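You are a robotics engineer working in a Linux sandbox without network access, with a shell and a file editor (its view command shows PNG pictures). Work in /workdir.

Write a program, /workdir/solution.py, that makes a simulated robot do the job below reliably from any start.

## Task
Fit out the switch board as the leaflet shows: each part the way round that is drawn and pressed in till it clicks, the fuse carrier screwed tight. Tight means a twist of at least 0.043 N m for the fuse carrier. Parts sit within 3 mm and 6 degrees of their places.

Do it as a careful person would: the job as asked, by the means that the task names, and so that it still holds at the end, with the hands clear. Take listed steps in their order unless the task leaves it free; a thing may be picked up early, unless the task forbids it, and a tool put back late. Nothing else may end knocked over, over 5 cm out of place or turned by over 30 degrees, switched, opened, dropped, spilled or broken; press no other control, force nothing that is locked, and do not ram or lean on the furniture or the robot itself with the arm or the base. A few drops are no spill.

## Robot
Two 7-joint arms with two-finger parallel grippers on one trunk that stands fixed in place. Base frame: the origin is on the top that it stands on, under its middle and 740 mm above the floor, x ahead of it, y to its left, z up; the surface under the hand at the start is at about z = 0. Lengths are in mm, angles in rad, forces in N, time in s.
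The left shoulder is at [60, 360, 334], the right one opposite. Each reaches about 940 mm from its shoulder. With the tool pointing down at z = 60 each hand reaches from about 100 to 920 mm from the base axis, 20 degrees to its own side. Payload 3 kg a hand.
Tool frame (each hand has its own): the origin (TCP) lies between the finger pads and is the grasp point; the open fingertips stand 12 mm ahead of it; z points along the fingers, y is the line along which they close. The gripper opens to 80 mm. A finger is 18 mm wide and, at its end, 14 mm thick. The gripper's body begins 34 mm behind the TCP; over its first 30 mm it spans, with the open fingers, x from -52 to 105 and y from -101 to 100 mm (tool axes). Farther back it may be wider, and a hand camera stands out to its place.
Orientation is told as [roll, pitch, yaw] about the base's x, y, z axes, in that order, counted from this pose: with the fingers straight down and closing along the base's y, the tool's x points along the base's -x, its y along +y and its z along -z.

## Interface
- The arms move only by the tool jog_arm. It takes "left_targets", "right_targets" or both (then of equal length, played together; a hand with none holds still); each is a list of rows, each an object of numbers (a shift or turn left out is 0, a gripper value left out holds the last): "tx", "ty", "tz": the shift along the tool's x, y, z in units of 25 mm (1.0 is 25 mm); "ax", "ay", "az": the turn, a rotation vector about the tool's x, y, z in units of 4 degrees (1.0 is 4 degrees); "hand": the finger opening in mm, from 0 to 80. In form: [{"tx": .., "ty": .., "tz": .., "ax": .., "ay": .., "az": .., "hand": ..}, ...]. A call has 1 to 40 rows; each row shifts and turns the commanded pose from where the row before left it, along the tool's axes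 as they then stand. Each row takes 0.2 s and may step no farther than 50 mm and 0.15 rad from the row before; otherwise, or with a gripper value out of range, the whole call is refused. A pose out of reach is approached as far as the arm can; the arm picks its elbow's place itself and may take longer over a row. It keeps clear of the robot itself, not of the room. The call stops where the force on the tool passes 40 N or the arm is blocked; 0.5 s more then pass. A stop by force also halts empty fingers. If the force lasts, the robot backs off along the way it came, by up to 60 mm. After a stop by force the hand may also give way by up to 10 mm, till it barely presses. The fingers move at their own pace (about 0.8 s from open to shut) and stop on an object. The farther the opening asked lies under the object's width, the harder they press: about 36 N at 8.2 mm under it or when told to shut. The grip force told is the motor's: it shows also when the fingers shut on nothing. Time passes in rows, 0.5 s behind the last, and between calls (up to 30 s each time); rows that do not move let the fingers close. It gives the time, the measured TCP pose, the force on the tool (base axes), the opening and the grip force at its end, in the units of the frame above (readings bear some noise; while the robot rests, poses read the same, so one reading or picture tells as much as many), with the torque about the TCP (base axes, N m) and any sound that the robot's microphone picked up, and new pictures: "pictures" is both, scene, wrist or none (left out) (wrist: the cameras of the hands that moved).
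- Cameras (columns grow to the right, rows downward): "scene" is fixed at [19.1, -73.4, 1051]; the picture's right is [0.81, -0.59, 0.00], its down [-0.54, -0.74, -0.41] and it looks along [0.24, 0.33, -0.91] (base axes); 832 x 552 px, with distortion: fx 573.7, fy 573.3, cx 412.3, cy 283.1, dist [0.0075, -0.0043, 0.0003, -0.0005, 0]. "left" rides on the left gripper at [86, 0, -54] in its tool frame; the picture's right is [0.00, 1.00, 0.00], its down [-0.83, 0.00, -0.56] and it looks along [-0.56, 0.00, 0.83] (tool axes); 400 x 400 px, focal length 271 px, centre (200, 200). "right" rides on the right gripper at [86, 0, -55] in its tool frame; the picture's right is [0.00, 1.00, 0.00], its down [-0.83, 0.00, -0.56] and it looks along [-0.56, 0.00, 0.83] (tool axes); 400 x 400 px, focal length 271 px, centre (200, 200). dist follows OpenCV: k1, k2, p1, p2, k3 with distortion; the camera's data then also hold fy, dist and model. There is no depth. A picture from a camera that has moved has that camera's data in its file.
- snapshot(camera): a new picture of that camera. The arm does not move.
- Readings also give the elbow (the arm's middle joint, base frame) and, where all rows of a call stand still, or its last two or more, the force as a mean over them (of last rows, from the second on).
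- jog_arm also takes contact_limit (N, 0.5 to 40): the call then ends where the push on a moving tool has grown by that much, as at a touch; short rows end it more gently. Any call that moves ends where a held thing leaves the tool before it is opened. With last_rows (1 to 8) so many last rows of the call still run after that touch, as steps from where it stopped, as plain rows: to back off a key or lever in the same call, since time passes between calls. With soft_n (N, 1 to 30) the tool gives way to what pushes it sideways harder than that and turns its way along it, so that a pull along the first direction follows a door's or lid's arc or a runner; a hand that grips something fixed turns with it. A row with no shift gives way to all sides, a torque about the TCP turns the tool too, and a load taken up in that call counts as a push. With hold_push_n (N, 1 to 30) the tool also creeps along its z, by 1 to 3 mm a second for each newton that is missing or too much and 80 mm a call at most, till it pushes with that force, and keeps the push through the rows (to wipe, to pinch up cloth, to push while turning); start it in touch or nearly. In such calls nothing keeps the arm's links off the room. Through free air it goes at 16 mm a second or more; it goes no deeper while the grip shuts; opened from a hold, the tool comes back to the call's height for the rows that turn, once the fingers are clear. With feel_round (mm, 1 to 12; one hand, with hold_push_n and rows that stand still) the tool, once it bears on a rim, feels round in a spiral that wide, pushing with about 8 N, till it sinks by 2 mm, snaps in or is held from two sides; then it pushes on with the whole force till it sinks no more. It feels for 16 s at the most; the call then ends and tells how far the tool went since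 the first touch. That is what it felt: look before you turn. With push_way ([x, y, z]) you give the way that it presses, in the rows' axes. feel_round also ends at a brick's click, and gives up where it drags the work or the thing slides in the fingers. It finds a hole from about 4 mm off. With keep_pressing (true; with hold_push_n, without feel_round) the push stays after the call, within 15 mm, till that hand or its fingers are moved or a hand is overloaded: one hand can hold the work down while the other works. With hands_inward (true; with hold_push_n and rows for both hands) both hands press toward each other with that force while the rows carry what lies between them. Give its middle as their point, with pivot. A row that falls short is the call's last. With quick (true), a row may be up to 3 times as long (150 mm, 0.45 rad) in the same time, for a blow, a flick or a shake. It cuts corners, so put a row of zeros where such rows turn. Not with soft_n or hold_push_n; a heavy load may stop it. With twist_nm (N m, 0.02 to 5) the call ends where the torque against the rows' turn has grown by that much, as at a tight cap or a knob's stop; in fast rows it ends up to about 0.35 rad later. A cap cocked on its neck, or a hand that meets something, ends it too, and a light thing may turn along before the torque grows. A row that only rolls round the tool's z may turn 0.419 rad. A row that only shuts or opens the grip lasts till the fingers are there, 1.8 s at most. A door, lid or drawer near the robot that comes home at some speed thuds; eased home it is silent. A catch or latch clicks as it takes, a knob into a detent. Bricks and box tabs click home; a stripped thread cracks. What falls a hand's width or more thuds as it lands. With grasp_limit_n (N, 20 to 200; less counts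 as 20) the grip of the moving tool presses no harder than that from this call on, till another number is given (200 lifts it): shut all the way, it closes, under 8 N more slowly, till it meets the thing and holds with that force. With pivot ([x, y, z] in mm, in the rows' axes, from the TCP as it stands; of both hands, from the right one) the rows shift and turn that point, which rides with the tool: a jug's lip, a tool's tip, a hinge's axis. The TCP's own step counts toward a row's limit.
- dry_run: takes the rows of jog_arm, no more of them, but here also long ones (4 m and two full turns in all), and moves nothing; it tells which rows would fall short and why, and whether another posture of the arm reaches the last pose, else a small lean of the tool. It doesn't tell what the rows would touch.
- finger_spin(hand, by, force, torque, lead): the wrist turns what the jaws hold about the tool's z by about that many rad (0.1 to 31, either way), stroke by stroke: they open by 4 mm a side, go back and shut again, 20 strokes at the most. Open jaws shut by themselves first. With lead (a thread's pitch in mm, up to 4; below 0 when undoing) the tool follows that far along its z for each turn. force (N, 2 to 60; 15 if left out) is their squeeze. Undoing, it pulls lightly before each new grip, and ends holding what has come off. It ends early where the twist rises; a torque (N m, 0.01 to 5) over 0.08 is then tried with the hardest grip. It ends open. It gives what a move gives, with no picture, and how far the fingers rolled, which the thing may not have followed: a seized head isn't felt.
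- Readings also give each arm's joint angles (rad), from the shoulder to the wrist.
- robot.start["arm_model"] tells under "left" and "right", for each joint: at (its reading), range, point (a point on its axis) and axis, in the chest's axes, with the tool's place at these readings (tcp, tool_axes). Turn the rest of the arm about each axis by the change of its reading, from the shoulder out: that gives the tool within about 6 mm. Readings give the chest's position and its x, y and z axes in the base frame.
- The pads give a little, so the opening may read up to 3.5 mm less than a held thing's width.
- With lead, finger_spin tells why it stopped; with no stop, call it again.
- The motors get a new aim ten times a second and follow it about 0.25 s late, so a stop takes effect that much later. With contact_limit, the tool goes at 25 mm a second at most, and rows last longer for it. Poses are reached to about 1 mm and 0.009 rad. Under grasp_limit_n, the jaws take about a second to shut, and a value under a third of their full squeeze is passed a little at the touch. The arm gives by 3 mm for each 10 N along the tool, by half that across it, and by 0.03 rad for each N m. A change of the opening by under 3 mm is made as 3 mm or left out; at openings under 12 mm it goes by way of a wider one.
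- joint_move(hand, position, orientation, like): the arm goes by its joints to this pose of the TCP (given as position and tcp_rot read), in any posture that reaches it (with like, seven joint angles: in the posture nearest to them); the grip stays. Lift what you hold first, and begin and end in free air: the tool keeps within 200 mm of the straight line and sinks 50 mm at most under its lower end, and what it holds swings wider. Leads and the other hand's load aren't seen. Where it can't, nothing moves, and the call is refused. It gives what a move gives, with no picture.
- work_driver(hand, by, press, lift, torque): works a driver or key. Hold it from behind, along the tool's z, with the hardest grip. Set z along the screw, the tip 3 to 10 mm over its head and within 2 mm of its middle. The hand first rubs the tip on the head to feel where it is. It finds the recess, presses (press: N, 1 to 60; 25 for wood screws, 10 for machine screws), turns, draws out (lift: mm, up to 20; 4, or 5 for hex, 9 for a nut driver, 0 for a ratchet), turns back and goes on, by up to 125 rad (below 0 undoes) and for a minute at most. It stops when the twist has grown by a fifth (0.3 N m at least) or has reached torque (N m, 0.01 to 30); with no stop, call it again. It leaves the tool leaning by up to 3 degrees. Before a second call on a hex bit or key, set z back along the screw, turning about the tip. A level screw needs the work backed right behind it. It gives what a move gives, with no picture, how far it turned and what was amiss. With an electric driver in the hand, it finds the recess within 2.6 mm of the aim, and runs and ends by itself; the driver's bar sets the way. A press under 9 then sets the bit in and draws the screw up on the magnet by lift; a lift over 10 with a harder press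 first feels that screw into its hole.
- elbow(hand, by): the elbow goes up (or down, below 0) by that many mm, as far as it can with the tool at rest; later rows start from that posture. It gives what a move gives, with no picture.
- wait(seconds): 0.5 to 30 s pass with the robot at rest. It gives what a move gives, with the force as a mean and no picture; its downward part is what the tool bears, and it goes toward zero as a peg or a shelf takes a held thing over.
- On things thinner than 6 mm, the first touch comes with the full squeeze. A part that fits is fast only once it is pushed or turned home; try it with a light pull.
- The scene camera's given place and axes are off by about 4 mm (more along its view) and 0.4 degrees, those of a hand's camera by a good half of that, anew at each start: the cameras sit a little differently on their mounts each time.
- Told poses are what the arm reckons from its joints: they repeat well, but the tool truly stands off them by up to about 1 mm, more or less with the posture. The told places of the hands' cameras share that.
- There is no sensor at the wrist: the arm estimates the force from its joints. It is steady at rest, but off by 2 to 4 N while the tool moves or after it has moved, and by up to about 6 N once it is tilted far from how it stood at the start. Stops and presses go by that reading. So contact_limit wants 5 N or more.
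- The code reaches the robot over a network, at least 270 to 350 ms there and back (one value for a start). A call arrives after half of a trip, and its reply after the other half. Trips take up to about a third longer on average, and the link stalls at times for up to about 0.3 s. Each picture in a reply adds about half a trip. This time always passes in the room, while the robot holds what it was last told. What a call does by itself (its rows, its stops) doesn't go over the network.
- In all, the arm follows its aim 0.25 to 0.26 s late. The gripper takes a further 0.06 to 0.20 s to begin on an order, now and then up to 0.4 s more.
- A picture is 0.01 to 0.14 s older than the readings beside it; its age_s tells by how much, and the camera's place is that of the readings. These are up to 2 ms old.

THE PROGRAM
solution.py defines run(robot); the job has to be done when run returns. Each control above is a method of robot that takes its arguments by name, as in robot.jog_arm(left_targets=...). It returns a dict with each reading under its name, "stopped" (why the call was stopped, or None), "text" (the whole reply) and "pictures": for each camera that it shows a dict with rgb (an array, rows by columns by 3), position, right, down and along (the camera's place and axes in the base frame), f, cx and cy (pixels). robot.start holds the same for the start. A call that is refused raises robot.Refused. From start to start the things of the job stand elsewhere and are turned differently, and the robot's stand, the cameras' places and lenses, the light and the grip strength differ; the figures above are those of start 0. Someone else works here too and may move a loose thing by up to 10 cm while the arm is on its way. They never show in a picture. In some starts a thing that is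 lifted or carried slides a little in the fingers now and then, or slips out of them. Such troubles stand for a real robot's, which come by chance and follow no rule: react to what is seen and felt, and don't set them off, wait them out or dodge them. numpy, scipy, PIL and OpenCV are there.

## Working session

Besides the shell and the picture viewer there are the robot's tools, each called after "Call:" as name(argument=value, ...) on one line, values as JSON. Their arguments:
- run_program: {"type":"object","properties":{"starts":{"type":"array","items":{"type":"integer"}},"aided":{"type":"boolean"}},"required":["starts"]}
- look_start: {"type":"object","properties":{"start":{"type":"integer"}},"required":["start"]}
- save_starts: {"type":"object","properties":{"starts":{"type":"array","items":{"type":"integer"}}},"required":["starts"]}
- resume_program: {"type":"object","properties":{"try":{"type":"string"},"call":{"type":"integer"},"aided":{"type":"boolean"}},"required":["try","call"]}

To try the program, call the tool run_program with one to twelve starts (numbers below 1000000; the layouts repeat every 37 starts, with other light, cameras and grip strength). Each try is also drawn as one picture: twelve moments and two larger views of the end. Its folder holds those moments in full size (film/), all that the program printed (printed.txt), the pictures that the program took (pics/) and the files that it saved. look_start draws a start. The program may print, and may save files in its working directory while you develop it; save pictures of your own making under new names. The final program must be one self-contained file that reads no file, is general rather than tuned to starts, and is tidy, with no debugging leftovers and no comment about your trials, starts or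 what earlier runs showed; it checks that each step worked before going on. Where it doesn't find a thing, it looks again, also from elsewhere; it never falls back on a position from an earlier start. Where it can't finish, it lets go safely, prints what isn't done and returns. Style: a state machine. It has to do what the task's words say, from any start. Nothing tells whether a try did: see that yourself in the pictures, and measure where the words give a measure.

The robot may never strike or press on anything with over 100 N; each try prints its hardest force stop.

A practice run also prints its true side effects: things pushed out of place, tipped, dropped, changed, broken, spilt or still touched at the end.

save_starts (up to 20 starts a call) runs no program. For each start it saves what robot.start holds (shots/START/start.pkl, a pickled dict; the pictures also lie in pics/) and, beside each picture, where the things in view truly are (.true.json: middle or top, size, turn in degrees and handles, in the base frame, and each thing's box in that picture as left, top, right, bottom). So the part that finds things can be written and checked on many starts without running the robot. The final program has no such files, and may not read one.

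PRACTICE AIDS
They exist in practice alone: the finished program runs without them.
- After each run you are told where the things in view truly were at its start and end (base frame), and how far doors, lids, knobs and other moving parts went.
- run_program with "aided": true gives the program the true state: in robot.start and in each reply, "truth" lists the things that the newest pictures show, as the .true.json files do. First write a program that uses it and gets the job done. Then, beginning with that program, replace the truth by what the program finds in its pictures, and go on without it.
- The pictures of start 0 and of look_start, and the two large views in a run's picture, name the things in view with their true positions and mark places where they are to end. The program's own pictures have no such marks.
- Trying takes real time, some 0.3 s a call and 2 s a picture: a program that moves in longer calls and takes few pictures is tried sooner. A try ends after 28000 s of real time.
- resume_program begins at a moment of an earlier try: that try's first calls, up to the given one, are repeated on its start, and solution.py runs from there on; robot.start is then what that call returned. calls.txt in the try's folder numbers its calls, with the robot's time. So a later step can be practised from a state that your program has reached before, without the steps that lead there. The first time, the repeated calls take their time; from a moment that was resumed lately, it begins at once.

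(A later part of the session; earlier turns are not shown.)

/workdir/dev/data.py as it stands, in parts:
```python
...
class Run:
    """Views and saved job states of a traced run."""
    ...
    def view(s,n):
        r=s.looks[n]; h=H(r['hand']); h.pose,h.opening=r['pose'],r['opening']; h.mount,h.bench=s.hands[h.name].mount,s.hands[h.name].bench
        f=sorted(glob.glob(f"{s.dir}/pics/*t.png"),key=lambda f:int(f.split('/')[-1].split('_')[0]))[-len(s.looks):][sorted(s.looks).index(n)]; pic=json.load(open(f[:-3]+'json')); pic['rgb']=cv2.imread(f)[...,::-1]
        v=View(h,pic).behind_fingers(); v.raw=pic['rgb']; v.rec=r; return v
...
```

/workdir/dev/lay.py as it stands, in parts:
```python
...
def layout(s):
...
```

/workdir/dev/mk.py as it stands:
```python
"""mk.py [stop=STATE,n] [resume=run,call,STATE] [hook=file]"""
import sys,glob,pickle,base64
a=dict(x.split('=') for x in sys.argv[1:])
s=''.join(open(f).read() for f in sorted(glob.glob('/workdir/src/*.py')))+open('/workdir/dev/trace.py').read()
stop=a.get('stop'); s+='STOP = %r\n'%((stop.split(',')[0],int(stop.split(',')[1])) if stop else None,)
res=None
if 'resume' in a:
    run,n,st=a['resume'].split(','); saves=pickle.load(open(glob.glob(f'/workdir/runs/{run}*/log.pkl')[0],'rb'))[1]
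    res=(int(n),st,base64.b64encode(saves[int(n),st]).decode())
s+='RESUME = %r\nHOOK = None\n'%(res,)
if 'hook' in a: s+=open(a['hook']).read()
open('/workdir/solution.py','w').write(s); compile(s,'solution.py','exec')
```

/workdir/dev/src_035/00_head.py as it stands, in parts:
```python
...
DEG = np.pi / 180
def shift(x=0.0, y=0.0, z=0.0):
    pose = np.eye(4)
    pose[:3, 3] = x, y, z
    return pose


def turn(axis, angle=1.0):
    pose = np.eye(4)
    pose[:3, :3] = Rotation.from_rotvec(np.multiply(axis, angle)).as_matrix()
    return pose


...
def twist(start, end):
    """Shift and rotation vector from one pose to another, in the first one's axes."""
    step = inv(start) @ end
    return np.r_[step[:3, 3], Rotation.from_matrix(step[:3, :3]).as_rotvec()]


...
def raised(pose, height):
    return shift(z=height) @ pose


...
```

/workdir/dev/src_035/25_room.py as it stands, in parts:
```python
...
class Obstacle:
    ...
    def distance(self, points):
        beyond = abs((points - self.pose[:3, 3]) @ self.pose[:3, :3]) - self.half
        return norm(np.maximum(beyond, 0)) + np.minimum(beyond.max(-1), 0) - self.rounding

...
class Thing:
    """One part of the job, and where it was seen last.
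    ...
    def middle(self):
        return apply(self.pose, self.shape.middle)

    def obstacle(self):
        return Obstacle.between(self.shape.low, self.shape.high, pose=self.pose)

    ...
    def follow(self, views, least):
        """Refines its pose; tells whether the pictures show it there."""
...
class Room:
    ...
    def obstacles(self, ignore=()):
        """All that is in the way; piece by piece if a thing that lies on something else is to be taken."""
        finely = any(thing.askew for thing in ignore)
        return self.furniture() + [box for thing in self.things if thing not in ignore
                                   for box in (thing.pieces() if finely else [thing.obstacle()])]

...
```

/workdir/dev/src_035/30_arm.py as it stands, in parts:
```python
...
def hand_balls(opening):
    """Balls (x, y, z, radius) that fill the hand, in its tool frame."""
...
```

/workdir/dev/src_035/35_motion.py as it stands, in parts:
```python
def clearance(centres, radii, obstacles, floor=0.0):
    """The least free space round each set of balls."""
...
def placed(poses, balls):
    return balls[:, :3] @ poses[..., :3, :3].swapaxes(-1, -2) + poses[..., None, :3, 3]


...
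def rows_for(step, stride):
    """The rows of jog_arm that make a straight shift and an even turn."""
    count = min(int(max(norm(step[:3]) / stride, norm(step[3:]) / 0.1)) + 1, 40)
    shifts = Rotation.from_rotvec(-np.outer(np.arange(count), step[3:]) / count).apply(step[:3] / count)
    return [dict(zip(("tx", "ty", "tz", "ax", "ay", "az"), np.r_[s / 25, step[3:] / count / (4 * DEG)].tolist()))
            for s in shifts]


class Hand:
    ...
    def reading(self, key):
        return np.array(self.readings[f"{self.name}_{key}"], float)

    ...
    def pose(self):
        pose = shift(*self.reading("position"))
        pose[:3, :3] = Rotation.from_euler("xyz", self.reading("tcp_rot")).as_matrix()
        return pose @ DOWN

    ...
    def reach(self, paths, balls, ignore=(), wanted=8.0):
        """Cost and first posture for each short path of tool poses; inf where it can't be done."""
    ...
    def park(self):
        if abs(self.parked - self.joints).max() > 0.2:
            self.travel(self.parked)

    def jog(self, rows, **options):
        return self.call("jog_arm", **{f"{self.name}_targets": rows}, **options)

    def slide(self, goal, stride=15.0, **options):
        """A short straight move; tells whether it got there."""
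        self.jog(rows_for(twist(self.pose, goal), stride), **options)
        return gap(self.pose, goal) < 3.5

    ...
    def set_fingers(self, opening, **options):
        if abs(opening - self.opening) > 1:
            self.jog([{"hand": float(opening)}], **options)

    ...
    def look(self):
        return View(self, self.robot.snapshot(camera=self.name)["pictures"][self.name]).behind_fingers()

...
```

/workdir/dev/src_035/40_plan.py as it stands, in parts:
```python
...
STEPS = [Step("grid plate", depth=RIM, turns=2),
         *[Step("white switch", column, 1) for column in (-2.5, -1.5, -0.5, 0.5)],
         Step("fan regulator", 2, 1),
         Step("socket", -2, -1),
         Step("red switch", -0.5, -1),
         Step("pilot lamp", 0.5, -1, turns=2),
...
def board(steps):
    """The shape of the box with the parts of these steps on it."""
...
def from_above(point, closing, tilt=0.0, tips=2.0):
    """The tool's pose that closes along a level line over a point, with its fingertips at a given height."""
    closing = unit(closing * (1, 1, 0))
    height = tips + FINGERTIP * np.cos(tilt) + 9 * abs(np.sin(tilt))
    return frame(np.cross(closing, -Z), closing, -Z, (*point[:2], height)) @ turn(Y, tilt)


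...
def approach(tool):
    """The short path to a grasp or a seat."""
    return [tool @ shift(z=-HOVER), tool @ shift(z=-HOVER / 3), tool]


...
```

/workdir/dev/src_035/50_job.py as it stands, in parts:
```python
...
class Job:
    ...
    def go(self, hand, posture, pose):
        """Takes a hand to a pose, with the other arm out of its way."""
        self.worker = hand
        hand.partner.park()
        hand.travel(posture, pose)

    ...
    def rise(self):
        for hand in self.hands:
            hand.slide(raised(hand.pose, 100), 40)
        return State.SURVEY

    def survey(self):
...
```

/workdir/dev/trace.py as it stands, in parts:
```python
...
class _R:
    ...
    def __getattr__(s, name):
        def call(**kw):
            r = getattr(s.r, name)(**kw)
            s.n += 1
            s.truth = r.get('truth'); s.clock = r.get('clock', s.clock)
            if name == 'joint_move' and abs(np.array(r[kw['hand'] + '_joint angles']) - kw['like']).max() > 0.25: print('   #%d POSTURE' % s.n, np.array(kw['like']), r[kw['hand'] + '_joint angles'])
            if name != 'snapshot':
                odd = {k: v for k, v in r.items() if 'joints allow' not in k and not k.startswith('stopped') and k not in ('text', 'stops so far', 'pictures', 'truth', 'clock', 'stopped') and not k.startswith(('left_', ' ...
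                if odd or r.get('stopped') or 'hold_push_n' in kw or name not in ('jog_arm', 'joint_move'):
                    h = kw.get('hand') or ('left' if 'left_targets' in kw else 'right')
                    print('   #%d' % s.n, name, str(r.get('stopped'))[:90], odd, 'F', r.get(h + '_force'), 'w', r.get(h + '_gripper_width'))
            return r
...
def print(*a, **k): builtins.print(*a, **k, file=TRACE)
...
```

```bash
cd /workdir && cat > dev/t50.py <<'EOF'
exec(open('dev/lay.py').read())
job=layout(25); room=job.room; P=job.planner
knob=Thing('knob',shift(170,379,0)); stand=next(t for t in room.things if t.kind=='fuse stand')
room.done=12; room.base.kind='board'; room.base.shape=board(STEPS[:12]); room.things=[room.base,stand,knob]
L=[];T=[]
for yaw in range(0,360,5):
  closing,beside=turn(Z,yaw*DEG)[:3,:2].T
  for off in (-.33,-.25,0,.25,.33):
    for tips in (2,4,6,8,10):
      for tilt in list(range(-44,-27,3))+list(range(50,68,3)):
        T.append(from_above(knob.middle+beside*27.2*off,closing,tilt*DEG,tips)); L.append((yaw,off,tips,tilt))
T=np.array(T);L=np.array(L)
balls=hand_balls(42); obs=room.obstacles([knob])
paths=np.stack([T@shift(z=-70),T@shift(z=-23),T],1)
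free=np.concatenate([clearance(placed(p,balls),balls[:,3],obs,floor=-100).min(1) for p in np.array_split(paths,40)])
fl=(placed(T,balls)[...,2]-balls[:,3]).min(1)
ok=np.flatnonzero((free>0)&(fl>=0)); print(len(ok))
C=np.array([h.reach(paths[ok],balls,[knob])[0] for h in job.hands]).T
for i in np.argsort(C.min(1)+L[ok,2]/4+4*abs(L[ok,1]))[:60]: print(L[ok[i]],'free %.1f floor %.1f'%(free[ok[i]],fl[ok[i]]),C[i])
EOF
time python3 dev/t50.py
```

```text
4
[295.     0.33   8.   -35.  ] free 0.3 floor 0.3 [inf inf]
[295.     0.33  10.   -35.  ] free 0.3 floor 2.3 [inf inf]
[300.     0.33   8.   -35.  ] free 0.4 floor 0.3 [inf inf]
[300.     0.33  10.   -35.  ] free 0.4 floor 2.3 [inf inf]
real	0m4.399s
user	0m4.595s
sys	0m0.292s
```

```bash
cd /workdir && cat > dev/t51.py <<'EOF'
exec(open('dev/lay.py').read())
job=layout(25); room=job.room; P=job.planner
knob=Thing('knob',shift(170,379,0)); stand=next(t for t in room.things if t.kind=='fuse stand')
room.done=12; room.base.kind='board'; room.base.shape=board(STEPS[:12])
for things in ([room.base,stand,knob],[room.base,knob]):
 room.things=things
 for aside in (0,-10,10,-19,19):
  L=[];T=[]
  for yaw in range(0,360,15):
    closing,beside=turn(Z,yaw*DEG)[:3,:2].T
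    for off in (-.33,-.25,0,.25,.33):
      for tips in (2,4,8):
        for tilt in (-35,-31,-24,43,53,58):
          T.append(from_above(knob.middle+beside*27.2*off+closing*aside,closing,tilt*DEG,tips)); L.append((yaw,off,tips,tilt))
  T=np.array(T);L=np.array(L)
  balls=hand_balls(42+2*abs(aside)); obs=room.obstacles([knob])
  paths=np.stack([T@shift(z=-70),T@shift(z=-23),T],1)
  free=np.concatenate([clearance(placed(p,balls),balls[:,3],obs,floor=-100).min(1) for p in np.array_split(paths,40)])
  fl=(placed(T,balls)[...,2]-balls[:,3]).min(1)
  ok=np.flatnonzero((free>0)&(fl>=0)); print(len(things),'aside',aside,len(ok))
  if not len(ok): continue
  C=np.array([h.reach(paths[ok],balls,[knob])[0] for h in job.hands]).T
  for i in np.argsort(C.min(1)+L[ok,2]/4+4*abs(L[ok,1]))[:5]: print('   ',L[ok[i]],'free %.1f floor %.1f'%(free[ok[i]],fl[ok[i]]),C[i])
EOF
time python3 dev/t51.py
```

```text
3 aside 0 1
    [300.     0.33   8.   -35.  ] free 0.4 floor 0.3 [inf inf]
3 aside -10 0
3 aside 10 1
    [300.     0.33   8.   -35.  ] free 0.4 floor 0.3 [inf inf]
3 aside -19 0
3 aside 19 0
2 aside 0 8
    [270.     0.33   8.   -35.  ] free 2.1 floor 0.3 [2.2 inf]
    [105.    -0.33   8.    58.  ] free 2.5 floor 2.0 [ inf 2.75]
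    [90.   -0.33  8.   58.  ] free 2.4 floor 2.0 [ inf 2.81]
    [105.    -0.25   8.    58.  ] free 0.3 floor 2.0 [ inf 3.31]
    [90.   -0.25  8.   58.  ] free 0.2 floor 2.0 [ inf 3.37]
2 aside -10 7
    [270.     0.33   8.   -35.  ] free 3.5 floor 0.3 [2.16  inf]
    [270.     0.25   8.   -35.  ] free 1.4 floor 0.3 [2.69  inf]
    [105.    -0.33   8.    58.  ] free 3.7 floor 2.0 [ inf 2.45]
    [105.    -0.25   8.    58.  ] free 1.5 floor 2.0 [ inf 3.01]
    [90.   -0.33  8.   58.  ] free 1.3 floor 2.0 [ inf 3.09]
2 aside 10 7
    [270.     0.33   8.   -35.  ] free 1.4 floor 0.3 [2.32  inf]
    [90.   -0.33  8.   58.  ] free 4.3 floor 2.0 [ inf 2.33]
    [90.   -0.25  8.   58.  ] free 2.1 floor 2.0 [ inf 2.89]
    [105.    -0.33   8.    58.  ] free 2.1 floor 2.0 [ inf 2.84]
    [285.     0.25   8.   -35.  ] free 1.2 floor 0.3 [inf inf]
2 aside -19 10
    [105.    -0.33   8.    58.  ] free 5.4 floor 2.0 [ inf 2.02]
    [105.    -0.25   8.    58.  ] free 3.3 floor 2.0 [ inf 2.57]
    [270.     0.33   2.   -31.  ] free 1.1 floor 1.7 [4.58  inf]
    [270.     0.33   4.   -31.  ] free 1.1 floor 3.7 [4.56  inf]
    [90.   -0.33  8.   58.  ] free 0.9 floor 2.0 [ inf 3.95]
2 aside 19 14
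    [90.   -0.33  8.   58.  ] free 4.9 floor 2.0 [ inf 2.24]
    [270.     0.33   8.   -35.  ] free 1.6 floor 0.3 [2.35  inf]
    [90.   -0.25  8.   58.  ] free 2.7 floor 2.0 [ inf 2.74]
    [105.    -0.33   8.    58.  ] free 2.4 floor 2.0 [ inf 2.75]
    [105.    -0.25   8.    58.  ] free 0.3 floor 2.0 [ inf 3.36]
real	0m4.122s
user	0m4.485s
sys	0m0.100s
```

```bash
cd /workdir && cat > dev/t52.py <<'EOF'
exec(open('dev/lay.py').read())
R=Run('035_start126')
# find looks in which the partner's camera is near and in view
out=[]
calls={}
for n,r in sorted(R.looks.items()):
    if r['state']!='HAND_OVER': continue
    job=R.job(n)
    out.append((n,r['hand'],r['load']))
print(out[:12])
ims=[]
for n,_,_ in out[:8]:
    v=R.view(n); ims.append(v.raw[...,::-1])
cv2.imwrite('tmp/a.png',np.vstack([np.hstack(ims[:4]),np.hstack(ims[4:8])]))
EOF
python3 dev/t52.py
```

```text
[(100, 'left', 'white switch'), (103, 'right', None), (105, 'right', None), (110, 'right', 'white switch'), (154, 'right', 'white switch'), (157, 'left', None), (159, 'left', None), (164, 'left', 'white switch'), (214, 'right', 'white switch'), (218, 'left', None), (220, 'left', None), (225, 'left', 'white switch')]
```

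View /workdir/tmp/a.png

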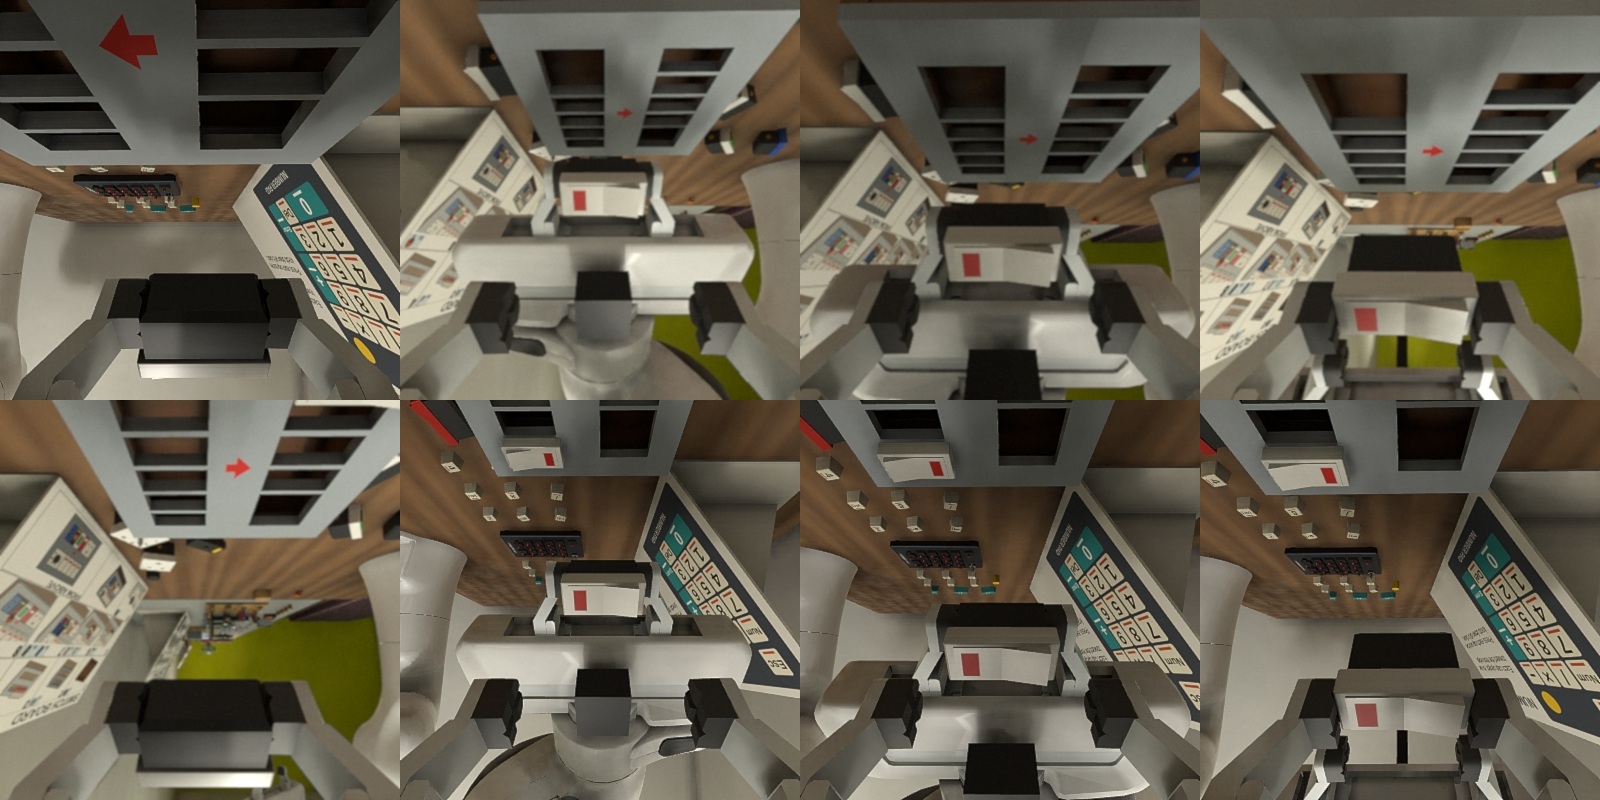

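```bash
cd /workdir && cat > dev/h6.py <<'EOF'
def HOOK(job,R):
    job.rise(); job.survey()
    L,Rt=sorted(job.hands,key=lambda h:-h.side)
    room=job.room
    print([(t.kind,t.middle.round(1)) for t in room.things if t.kind in ('knob','fuse stand')])
    knob=next(t for t in room.things if t.kind=='knob')
    def truth():
        return [(t['name'],t['centre'],t.get('tilt')) for t in R.truth or [] if t['name'] in ('regulator knob','fuse stand')]
    # 1 support function on the bare bench
    cell=10; xs,ys=np.arange(150,480,cell),np.arange(-340,520,cell)
    pts=np.stack(np.broadcast_arrays(xs[:,None],ys,10.0),-1).reshape(-1,3)
    spare=np.min([o.distance(pts) for o in room.obstacles()],0)
    pts=pts[np.argsort(-spare)[:60]]
    for tilt in (-33,-38,-45,55,60):
        balls=hand_balls(20)
        cands=[]
        for p in pts:
            for yaw in range(0,360,30):
                T=from_above(p,turn(Z,yaw*DEG)[:3,0],tilt*DEG,0)
                low=(placed(T[None],balls)[0][:,2]-balls[:,3]).min()
                cands.append([raised(T,70-low),raised(T,1-low)])
        cands=np.array(cands)
        fr=clearance(placed(raised(cands[:,1],-12),balls),balls[:,3],room.obstacles(),floor=-100)
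        cands=cands[np.argsort(-fr)[:60]]
        opts=[(c[i],i,h,q[i]) for h in job.hands for c,q in [h.reach(cands,balls)] for i in [c.argmin()]]
        c,i,h,q=min(opts,key=lambda o:o[0])
        if not np.isfinite(c): print('no',tilt); continue
        job.go(h,q,cands[i,0]); h.set_fingers(20); h.slide(raised(cands[i,1],4))
        h.slide(raised(h.pose,-22),1.0,contact_limit=6)
        P=h.pose; print('tilt',tilt,h.name,'TCP z %.1f'%P[2,3],'model first touch z %.1f'%(cands[i,1][2,3]-1),'tips would be %.1f'%(P[2,3]-from_above(P[:3,3],X,tilt*DEG,0)[2,3]),'F',h.reading('force'),'M',h.reading('wrist_torque'))
        h.slide(cands[i,0]); h.set_fingers(80)
    # 2 drag
    h=Rt
    for az,tilt,off in ((-15,-26,16),(0,-24,17),(-20,-28,16),(10,-24,18)):
        out=turn(Z,az*DEG)[:3,0]
        T=from_above(knob.middle+out*off,np.cross(out,Z),tilt*DEG,15)
        if T[:3,0]@out<0: T=from_above(knob.middle+out*off,-np.cross(out,Z),tilt*DEG,15)
        balls=hand_balls(0)
        c,q=h.reach([approach(T)],balls,[knob]); print(az,tilt,off,c,T[:3,2],[round(float(clearance(placed(T[None],balls),balls[:,3],[o],-100)[0]),1) for o in (room.body[6],next(t for t in room.things if t.kind=='fuse stand').obstacle())])
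        if np.isfinite(c[0]): break
    job.go(h,q[0],approach(T)[0]); h.look(); print(truth()); h.set_fingers(0)
    h.slide(raised(T,5),5,contact_limit=7); print('over',h.pose[:3,3],T[:3,3])
    h.slide(raised(T,-5),1,contact_limit=6); print('touch',h.pose[:3,3],h.reading('force')); h.look()
    way=turn(Z,-40*DEG)[:3,0]*40
    h.jog(rows_for(twist(h.pose,shift(*way)@h.pose),3.0),hold_push_n=5.0,push_way=(-h.pose[2,:3]).tolist()); print('dragged',h.pose[:3,3],h.reading('force'))
    h.slide(raised(h.pose,50)); h.set_fingers(80); h.look(); print(truth())
    for x in job.hands: x.park()
EOF
python3 dev/mk.py hook=dev/h6.py
```

```text
(no output)
```

Call:
run_program(starts=[25], aided=true)

```text
start 25: the program ran to its end; ended at 142 s after 61 calls; force stops 1, the hardest at 44 N; side effects: none; picture: runs/038_start25/film.png
truly, at the start (base frame, mm): wooden back box middle [378.0, 133.0, 25.0], turned -83.0 degrees; grid plate middle [440.0, 379.0, 8.0], turned -87.0 degrees; white switch middle [389.0, -179.0, 11.0], turned 99.0 degrees; white switch middle [265.0, -70.0, 11.0], turned -169.0 degrees; white switch middle [144.0, -167.0, 11.0], turned -86.0 degrees; white switch middle [190.0, 155.0, 11.0], turned -159.0 degrees; fan regulator middle [491.0, -86.0, 22.0], turned 172.0 degrees; socket module middle [518.0, -236.0, 16.0], turned 131.0 degrees; red switch middle [513.0, 79.0, 11.0], turned -176.0 degrees; pilot lamp middle [141.0, 31.0, 11.0], turned -140.0 degrees; fuse holder middle [308.0, -139.0, 11.0], turned -92.0 degrees; charging port middle [326.0, -21.0, 11.0], turned 167.0 degrees; fuse carrier middle [180.0, 286.0, 8.0], turned 136.0 degrees; leaflet middle [645.0, 124.0, 133.0], turned -90.0 degrees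; drive middle [382.0, 595.0, 58.0], turned -180.0 degrees; fuse stand middle [263.0, 385.0, 12.0], turned -90.0 degrees
truly, at the end (base frame, mm): wooden back box middle [378.0, 133.0, 25.0], turned -83.0 degrees; grid plate middle [440.0, 379.0, 8.0], turned -87.0 degrees; white switch middle [389.0, -179.0, 11.0], turned 99.0 degrees; white switch middle [265.0, -70.0, 11.0], turned -169.0 degrees; white switch middle [144.0, -167.0, 11.0], turned -86.0 degrees; white switch middle [190.0, 155.0, 11.0], turned -159.0 degrees; fan regulator middle [491.0, -86.0, 22.0], turned 172.0 degrees; socket module middle [518.0, -236.0, 16.0], turned 131.0 degrees; red switch middle [513.0, 79.0, 11.0], turned -176.0 degrees; pilot lamp middle [141.0, 31.0, 11.0], turned -140.0 degrees; fuse holder middle [308.0, -139.0, 11.0], turned -92.0 degrees; charging port middle [326.0, -21.0, 11.0], turned 167.0 degrees; fuse carrier middle [180.0, 286.0, 8.0], turned 136.0 degrees; regulator knob middle [170.0, 379.0, 8.0], turned 28.0 degrees; network card middle [329.0, 694.0, 36.0], turned -180.0 degrees; drive middle [382.0, 595.0, 58.0], turned -180.0 degrees
Traceback (most recent call last):
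  File "solution.py", line 2516, in run
    HOOK(job, R) if HOOK else job.work()
    ~~~~^^^^^^^^
  File "solution.py", line 2567, in HOOK
    job.go(h,q[0],approach(T)[0]); h.look(); print(truth()); h.set_fingers(0)
    ~~~~~~^^^^^^^^^^^^^^^^^^^^^^^
  File "solution.py", line 2055, in go
    hand.travel(posture, pose)
    ~~~~~~~~~~~^^^^^^^^^^^^^^^
  File "solution.py", line 1446, in travel
    for joints in self.route(goal):
                  ~~~~~~~~~~^^^^^^
  File "solution.py", line 1438, in route
    raise Setback(f"the {self.name} arm has no free way")
<run_path>.Setback: the right arm has no free way
END #61 142s fitted 0 cpu 14
```

```bash
cd /workdir && cat runs/037_start25/trace.txt | cut -c1-330
```

```text
cat: runs/037_start25/trace.txt: No such file or directory
```

```bash
cd /workdir && ls runs | tail -8; cat runs/038_start25/trace.txt | cut -c1-330 | head -50
```

```text
035_start98
036_start25
036_start26
036_start27
036_start28
036_start29
036_start30
038_start25
#0 0s RISE grid plate
   #1 jog_arm None {'head pan, tilt': [0.01, 1.063]} F [-1.2, 0.3, 0.0] w 80.0
   #2 jog_arm None {'head pan, tilt': [0.01, 1.063]} F [-1.9, -0.4, -1.8] w 80.0
#2 3s SURVEY grid plate
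   #3 joint_move None {'head pan, tilt': [0.01, 1.063]} F [-0.8, -0.3, -0.1] w 80.0
   #4 joint_move None {'head pan, tilt': [0.01, 1.063]} F [-0.3, -0.7, 0.7] w 80.0
   #6 joint_move None {'head pan, tilt': [0.01, 1.063]} F [-0.9, -0.9, 0.8] w 80.0
   #8 joint_move None {'head pan, tilt': [0.01, 1.063]} F [-0.1, -0.2, 0.5] w 80.0
   #10 joint_move None {'head pan, tilt': [0.01, 1.063]} F [0.1, 1.0, 1.4] w 80.0
   #12 joint_move None {'head pan, tilt': [0.01, 1.063]} F [0.2, -0.1, 0.4] w 80.0
   #13 joint_move None {'head pan, tilt': [0.01, 1.063]} F [-2.0, 0.1, -0.6] w 80.0
   #15 joint_move None {'head pan, tilt': [0.01, 1.063]} F [-2.0, -0.6, -0.7] w 80.0
   #17 joint_move None {'head pan, tilt': [0.01, 1.063]} F [-1.5, 0.1, -0.1] w 80.0
   #19 joint_move None {'head pan, tilt': [0.01, 1.063]} F [-1.4, 0.2, -0.1] w 80.0
   #21 joint_move None {'head pan, tilt': [0.01, 1.063]} F [-1.6, -0.2, -0.7] w 80.0
   #23 joint_move None {'head pan, tilt': [0.01, 1.063]} F [-0.6, 0.7, -0.4] w 80.0
   #25 joint_move None {'head pan, tilt': [0.01, 1.063]} F [-0.5, 0.2, -2.1] w 80.0
   #26 joint_move None {'head pan, tilt': [0.01, 1.063]} F [-1.8, 0.0, -1.2] w 80.0
   things back box 377,132; grid plate 439,379; fan regulator 489,-86; socket 516,-236; fuse stand 262,383; white switch 387,-178; fuse holder 307,-138; white switch 145,-165; white switch 265,-68; charging port 327,-20; pilot lamp 141,31; white switch 190,155; red switch 511,78; knob 168,377; fuse carrier 178,283 clutter 13
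[('fuse stand', array([262.1, 383.3,  11.9])), ('knob', array([168.9, 377.2,   7.5]))]
   #28 joint_move None {'head pan, tilt': [0.01, 1.063]} F [-2.0, 0.0, -0.2] w 80.0
   #29 joint_move None {'head pan, tilt': [0.01, 1.063]} F [-1.3, 0.2, 0.6] w 80.0
   #30 jog_arm None {'head pan, tilt': [0.01, 1.063]} F [-1.7, 0.8, 0.2] w 19.5
   #31 jog_arm None {'head pan, tilt': [0.01, 1.063]} F [-1.5, 1.9, 1.7] w 19.5
   #32 jog_arm stopped in row 11 (left hand): the force on the tool changed by as much as was asked; the  {'head pan, tilt': [0.01, 1.063]} F [-0.8, 1.7, 2.7] w 19.5
tilt -33 left TCP z 15.3 model first touch z 18.9 tips would be 0.3 F [-0.8  1.7  2.7] M [-0.23  0.02 -0.07]
   #33 jog_arm None {'head pan, tilt': [0.01, 1.063]} F [-0.9, 1.6, -1.2] w 19.5
   #34 jog_arm None {'head pan, tilt': [0.01, 1.063]} F [-0.9, 1.5, -1.3] w 79.6
   #35 joint_move None {'head pan, tilt': [0.01, 1.063]} F [1.2, 0.8, -0.3] w 79.6
   #36 jog_arm None {'head pan, tilt': [0.01, 1.063]} F [0.9, 0.3, 0.1] w 19.9
   #37 jog_arm None {'head pan, tilt': [0.01, 1.063]} F [-1.9, 2.0, 1.0] w 19.9
   #38 jog_arm stopped in row 17 (left hand): the force on the tool changed by as much as was asked; the  {'head pan, tilt': [0.01, 1.063]} F [-2.5, -1.1, 2.1] w 19.9
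tilt -38 left TCP z 19.7 model first touch z 28.3 tips would be 4.7 F [-2.5 -1.1  2.1] M [-0.2  -0.18 -0.14]
   #39 jog_arm None {'head pan, tilt': [0.01, 1.063]} F [-2.3, 0.3, -0.9] w 19.9
   #40 jog_arm None {'head pan, tilt': [0.01, 1.063]} F [-2.1, 0.2, -1.0] w 80.0
   #41 joint_move None {'head pan, tilt': [0.01, 1.063]} F [-3.2, 0.5, 1.0] w 80.0
   #42 jog_arm None {'head pan, tilt': [0.01, 1.063]} F [-3.2, 0.4, 1.1] w 19.9
   #43 jog_arm None {'head pan, tilt': [0.01, 1.063]} F [-1.3, 0.4, 2.3] w 19.9
   #44 jog_arm stopped in row 16 (left hand): the force on the tool changed by as much as was asked; the  {'head pan, tilt': [0.01, 1.063]} F [-2.3, 0.6, 2.0] w 19.9
tilt -45 left TCP z 32.8 model first touch z 41.4 tips would be 18.0 F [-2.3  0.6  2. ] M [-0.12  0.02 -0.15]
   #45 jog_arm None {'head pan, tilt': [0.01, 1.063]} F [-2.2, 0.9, -0.6] w 19.9
   #46 jog_arm None {'head pan, tilt': [0.01, 1.063]} F [-2.6, 0.4, -0.3] w 80.0
   #47 joint_move None {'head pan, tilt': [0.01, 1.063]} F [-0.7, 0.6, 1.8] w 80.0
   #48 joint_move None {'head pan, tilt': [0.01, 1.063]} F [-0.2, 1.9, 2.4] w 80.0
   #49 jog_arm None {'head pan, tilt': [0.01, 1.063]} F [-0.3, 1.9, 2.5] w 19.9
   #50 jog_arm stopped in row 5 (left hand): the force on the tool passed its limit at 44 N (the readings {'head pan, tilt': [0.01, 1.063]} F [-1.8, 1.0, 0.5] w 19.9
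   #51 jog_arm stopped in row 4 (left hand): the force on the tool changed by as much as was asked; the c {'head pan, tilt': [0.01, 1.063]} F [-1.2, 0.0, 5.4] w 19.9
tilt 55 left TCP z 31.9 model first touch z 16.5 tips would be 17.6 F [-1.2  0.   5.4] M [ 0.47 -0.48 -0.11]
   #52 jog_arm None {'head pan, tilt': [0.01, 1.063]} F [-0.3, 2.0, -0.6] w 19.9
   #53 jog_arm None {'head pan, tilt': [0.01, 1.063]} F [-0.2, 1.6, -0.7] w 80.0
```

```bash
cd /workdir && sed -i "s/'stops so far', 'pictures'/'stops so far', 'head pan, tilt', 'pictures'/" dev/trace.py; tail -n +51 runs/038_start25/trace.txt | sed "s/{'head pan[^}]*}//" | cut -c1-330 | head -40; sed -n 45,62p runs/038_start25/calls.txt | cut -c1-420
```

```text
   #54 joint_move None  F [-1.9, 1.3, -0.1] w 80.0
   #55 joint_move None  F [-1.5, 0.1, 0.2] w 80.0
   #56 jog_arm None  F [-1.5, 0.1, 0.2] w 19.5
   #57 jog_arm None  F [-3.0, 1.3, 8.5] w 19.5
   #58 jog_arm stopped in row 3 (left hand): the force on the tool changed by as much as was asked; the c  F [-1.9, 0.9, 0.2] w 19.5
tilt 60 left TCP z 27.3 model first touch z 22.3 tips would be 13.5 F [-1.9  0.9  0.2] M [0.16 0.01 0.06]
   #59 jog_arm None  F [-0.6, 1.3, -0.2] w 19.5
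   #60 jog_arm None  F [-0.5, 1.2, -0.2] w 80.0
-15 -26 16 [inf] [-0.42  0.11 -0.9 ] [-4.5, 6.4]
0 -24 17 [inf] [-0.41  0.   -0.91] [-3.7, 5.1]
-20 -28 16 [inf] [-0.44  0.16 -0.88] [-3.1, 11.1]
10 -24 18 [inf] [-0.4  -0.07 -0.91] [-1.7, 4.8]
   #61 joint_move None  F [-2.6, -0.6, 0.4] w 80.0
Traceback (most recent call last):
  File "solution.py", line 2516, in run
    HOOK(job, R) if HOOK else job.work()
    ~~~~^^^^^^^^
  File "solution.py", line 2567, in HOOK
    job.go(h,q[0],approach(T)[0]); h.look(); print(truth()); h.set_fingers(0)
    ~~~~~~^^^^^^^^^^^^^^^^^^^^^^^
  File "solution.py", line 2055, in go
    hand.travel(posture, pose)
    ~~~~~~~~~~~^^^^^^^^^^^^^^^
  File "solution.py", line 1446, in travel
    for joints in self.route(goal):
                  ~~~~~~~~~~^^^^^^
  File "solution.py", line 1438, in route
    raise Setback(f"the {self.name} arm has no free way")
<run_path>.Setback: the right arm has no free way

END #61 142s fitted 0 cpu 14
45 107.0 s jog_arm
46 108.6 s jog_arm
47 113.8 s joint_move
48 115.7 s joint_move
49 117.4 s jog_arm
50 119.5 s jog_arm
51 121.2 s jog_arm
52 122.8 s jog_arm
53 124.5 s jog_arm
54 126.7 s joint_move
55 129.4 s joint_move
56 131.1 s jog_arm
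57 133.0 s jog_arm
58 134.6 s jog_arm
59 136.5 s jog_arm
60 138.2 s jog_arm
61 141.7 s joint_move
```

View /workdir/runs/038_start25/film.png

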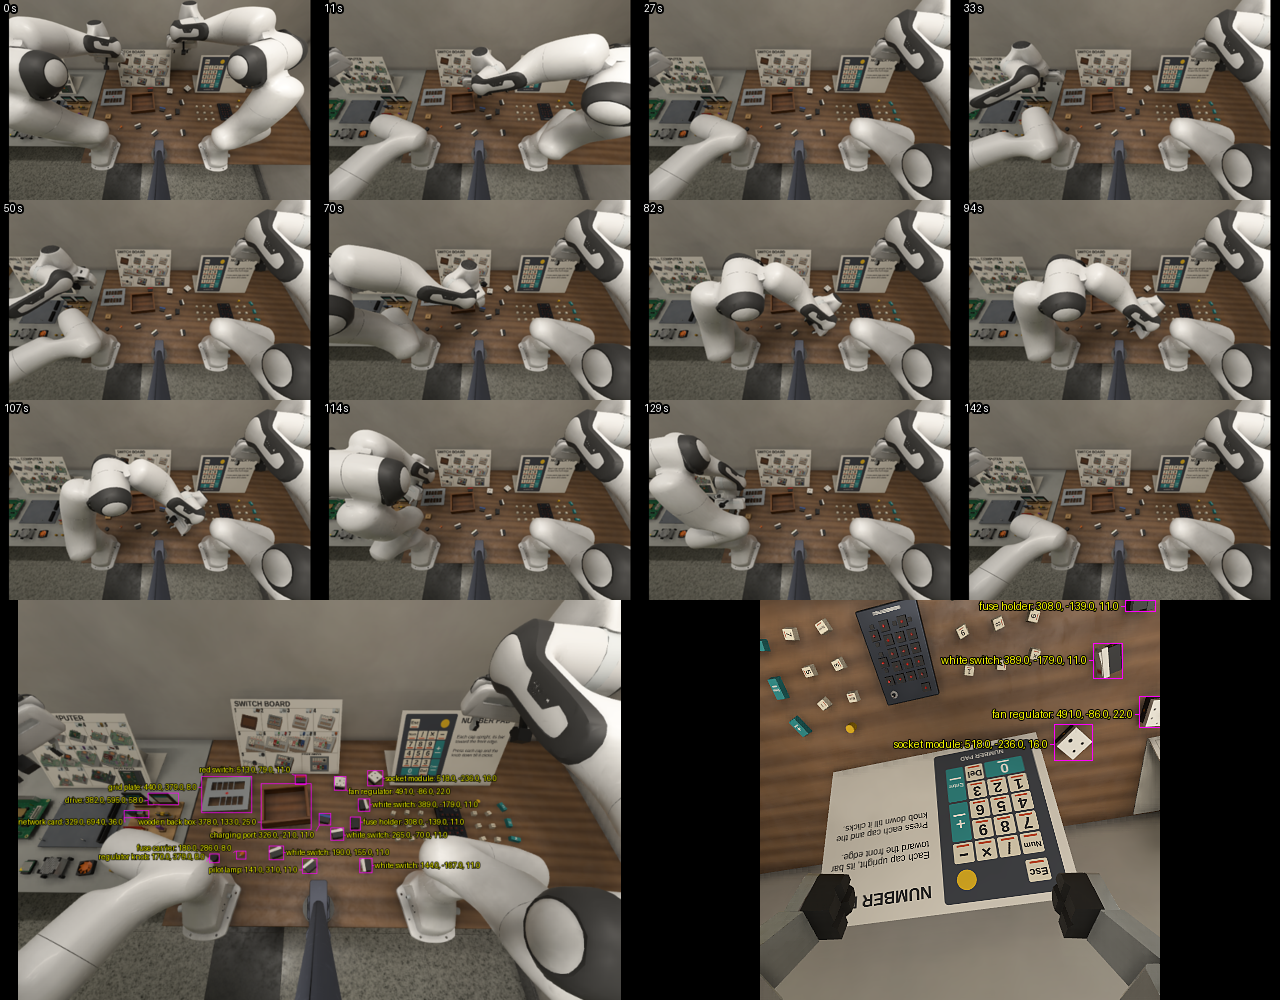

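```bash
cd /workdir; cat > dev/t53.py <<'EOF'
exec(open('dev/lay.py').read())
R=Run('038_start25'); job=R.job(999); room=job.room; print('edge',room.edge)
cell=10; xs,ys=np.arange(150,480,cell),np.arange(-340,520,cell)
pts=np.stack(np.broadcast_arrays(xs[:,None],ys,10.0),-1).reshape(-1,3)
spare=np.min([o.distance(pts) for o in room.obstacles()],0)
pts=pts[np.argsort(-spare)[:60]]
for tilt in (55,60):
    balls=hand_balls(20); cands=[]
    for p in pts:
        for yaw in range(0,360,30):
            T=from_above(p,turn(Z,yaw*DEG)[:3,0],tilt*DEG,0)
            low=(placed(T[None],balls)[0][:,2]-balls[:,3]).min()
            cands.append([raised(T,70-low),raised(T,1-low)])
    cands=np.array(cands)
    fr=clearance(placed(raised(cands[:,1],-12),balls),balls[:,3],room.obstacles(),floor=-100)
    cands=cands[np.argsort(-fr)[:60]]
    h=job.hands[1]; c,q=h.reach(cands,balls); i=c.argmin(); T=cands[i,1]
    j=h.arm.follow(q[i][None],T[None])
    print(tilt,h.name,c[i],T[:3,3],T[:3,2],j); print(np.c_[h.arm.balls(j)[0],h.arm.ball_radius][-7:]); print(placed(T[None],balls)[0][[34,37,40,45,47,48]])
ims=[R.view(n).raw[...,::-1] for n in sorted(R.looks)[4:10]]
cv2.imwrite('tmp/a.png',np.vstack([np.hstack(ims[:3]),np.hstack(ims[3:6])]))
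EOF
python3 dev/t53.py
```

```text
edge 511.0
55 left 1.402315734750717 [240.   510.    17.55] [-0.71  0.41 -0.57] [[-1.18  0.61  0.76  2.65 -1.13  1.33  0.19]]
[[276.2  585.36 537.57  58.  ]
 [291.   561.86 473.32  58.  ]
 [305.8  538.35 409.07  58.  ]
 [352.33 464.49 207.13  58.  ]
 [359.48 573.89 343.07  52.  ]
 [376.4  547.03 269.63  52.  ]
 [393.32 520.17 196.2   52.  ]]
[[306.54 502.38  60.57]
 [293.47 471.05  16.  ]
 [311.11 477.03  24.6 ]
 [229.77 498.59   9.85]
 [227.52 494.69   9.85]
 [233.9  491.    15.01]]
60 left 0.4970155072918546 [250.   480.    23.27] [-0.87  0.   -0.5 ] [[-0.26  0.49 -0.07  2.55 -0.29  1.14 -0.07]]
[[351.29 450.3  560.49  58.  ]
 [357.93 454.85 490.95  58.  ]
 [364.56 459.4  421.42  58.  ]
 [385.41 473.7  202.88  58.  ]
 [367.75 533.12 366.14  52.  ]
 [375.33 538.32 286.67  52.  ]
 [382.91 543.52 207.2   52.  ]]
[[314.95 506.67  60.77]
 [315.4  473.    16.  ]
 [328.39 487.    23.5 ]
 [246.19 465.    15.88]
 [246.19 460.5   15.88]
 [253.98 460.5   20.38]]
```

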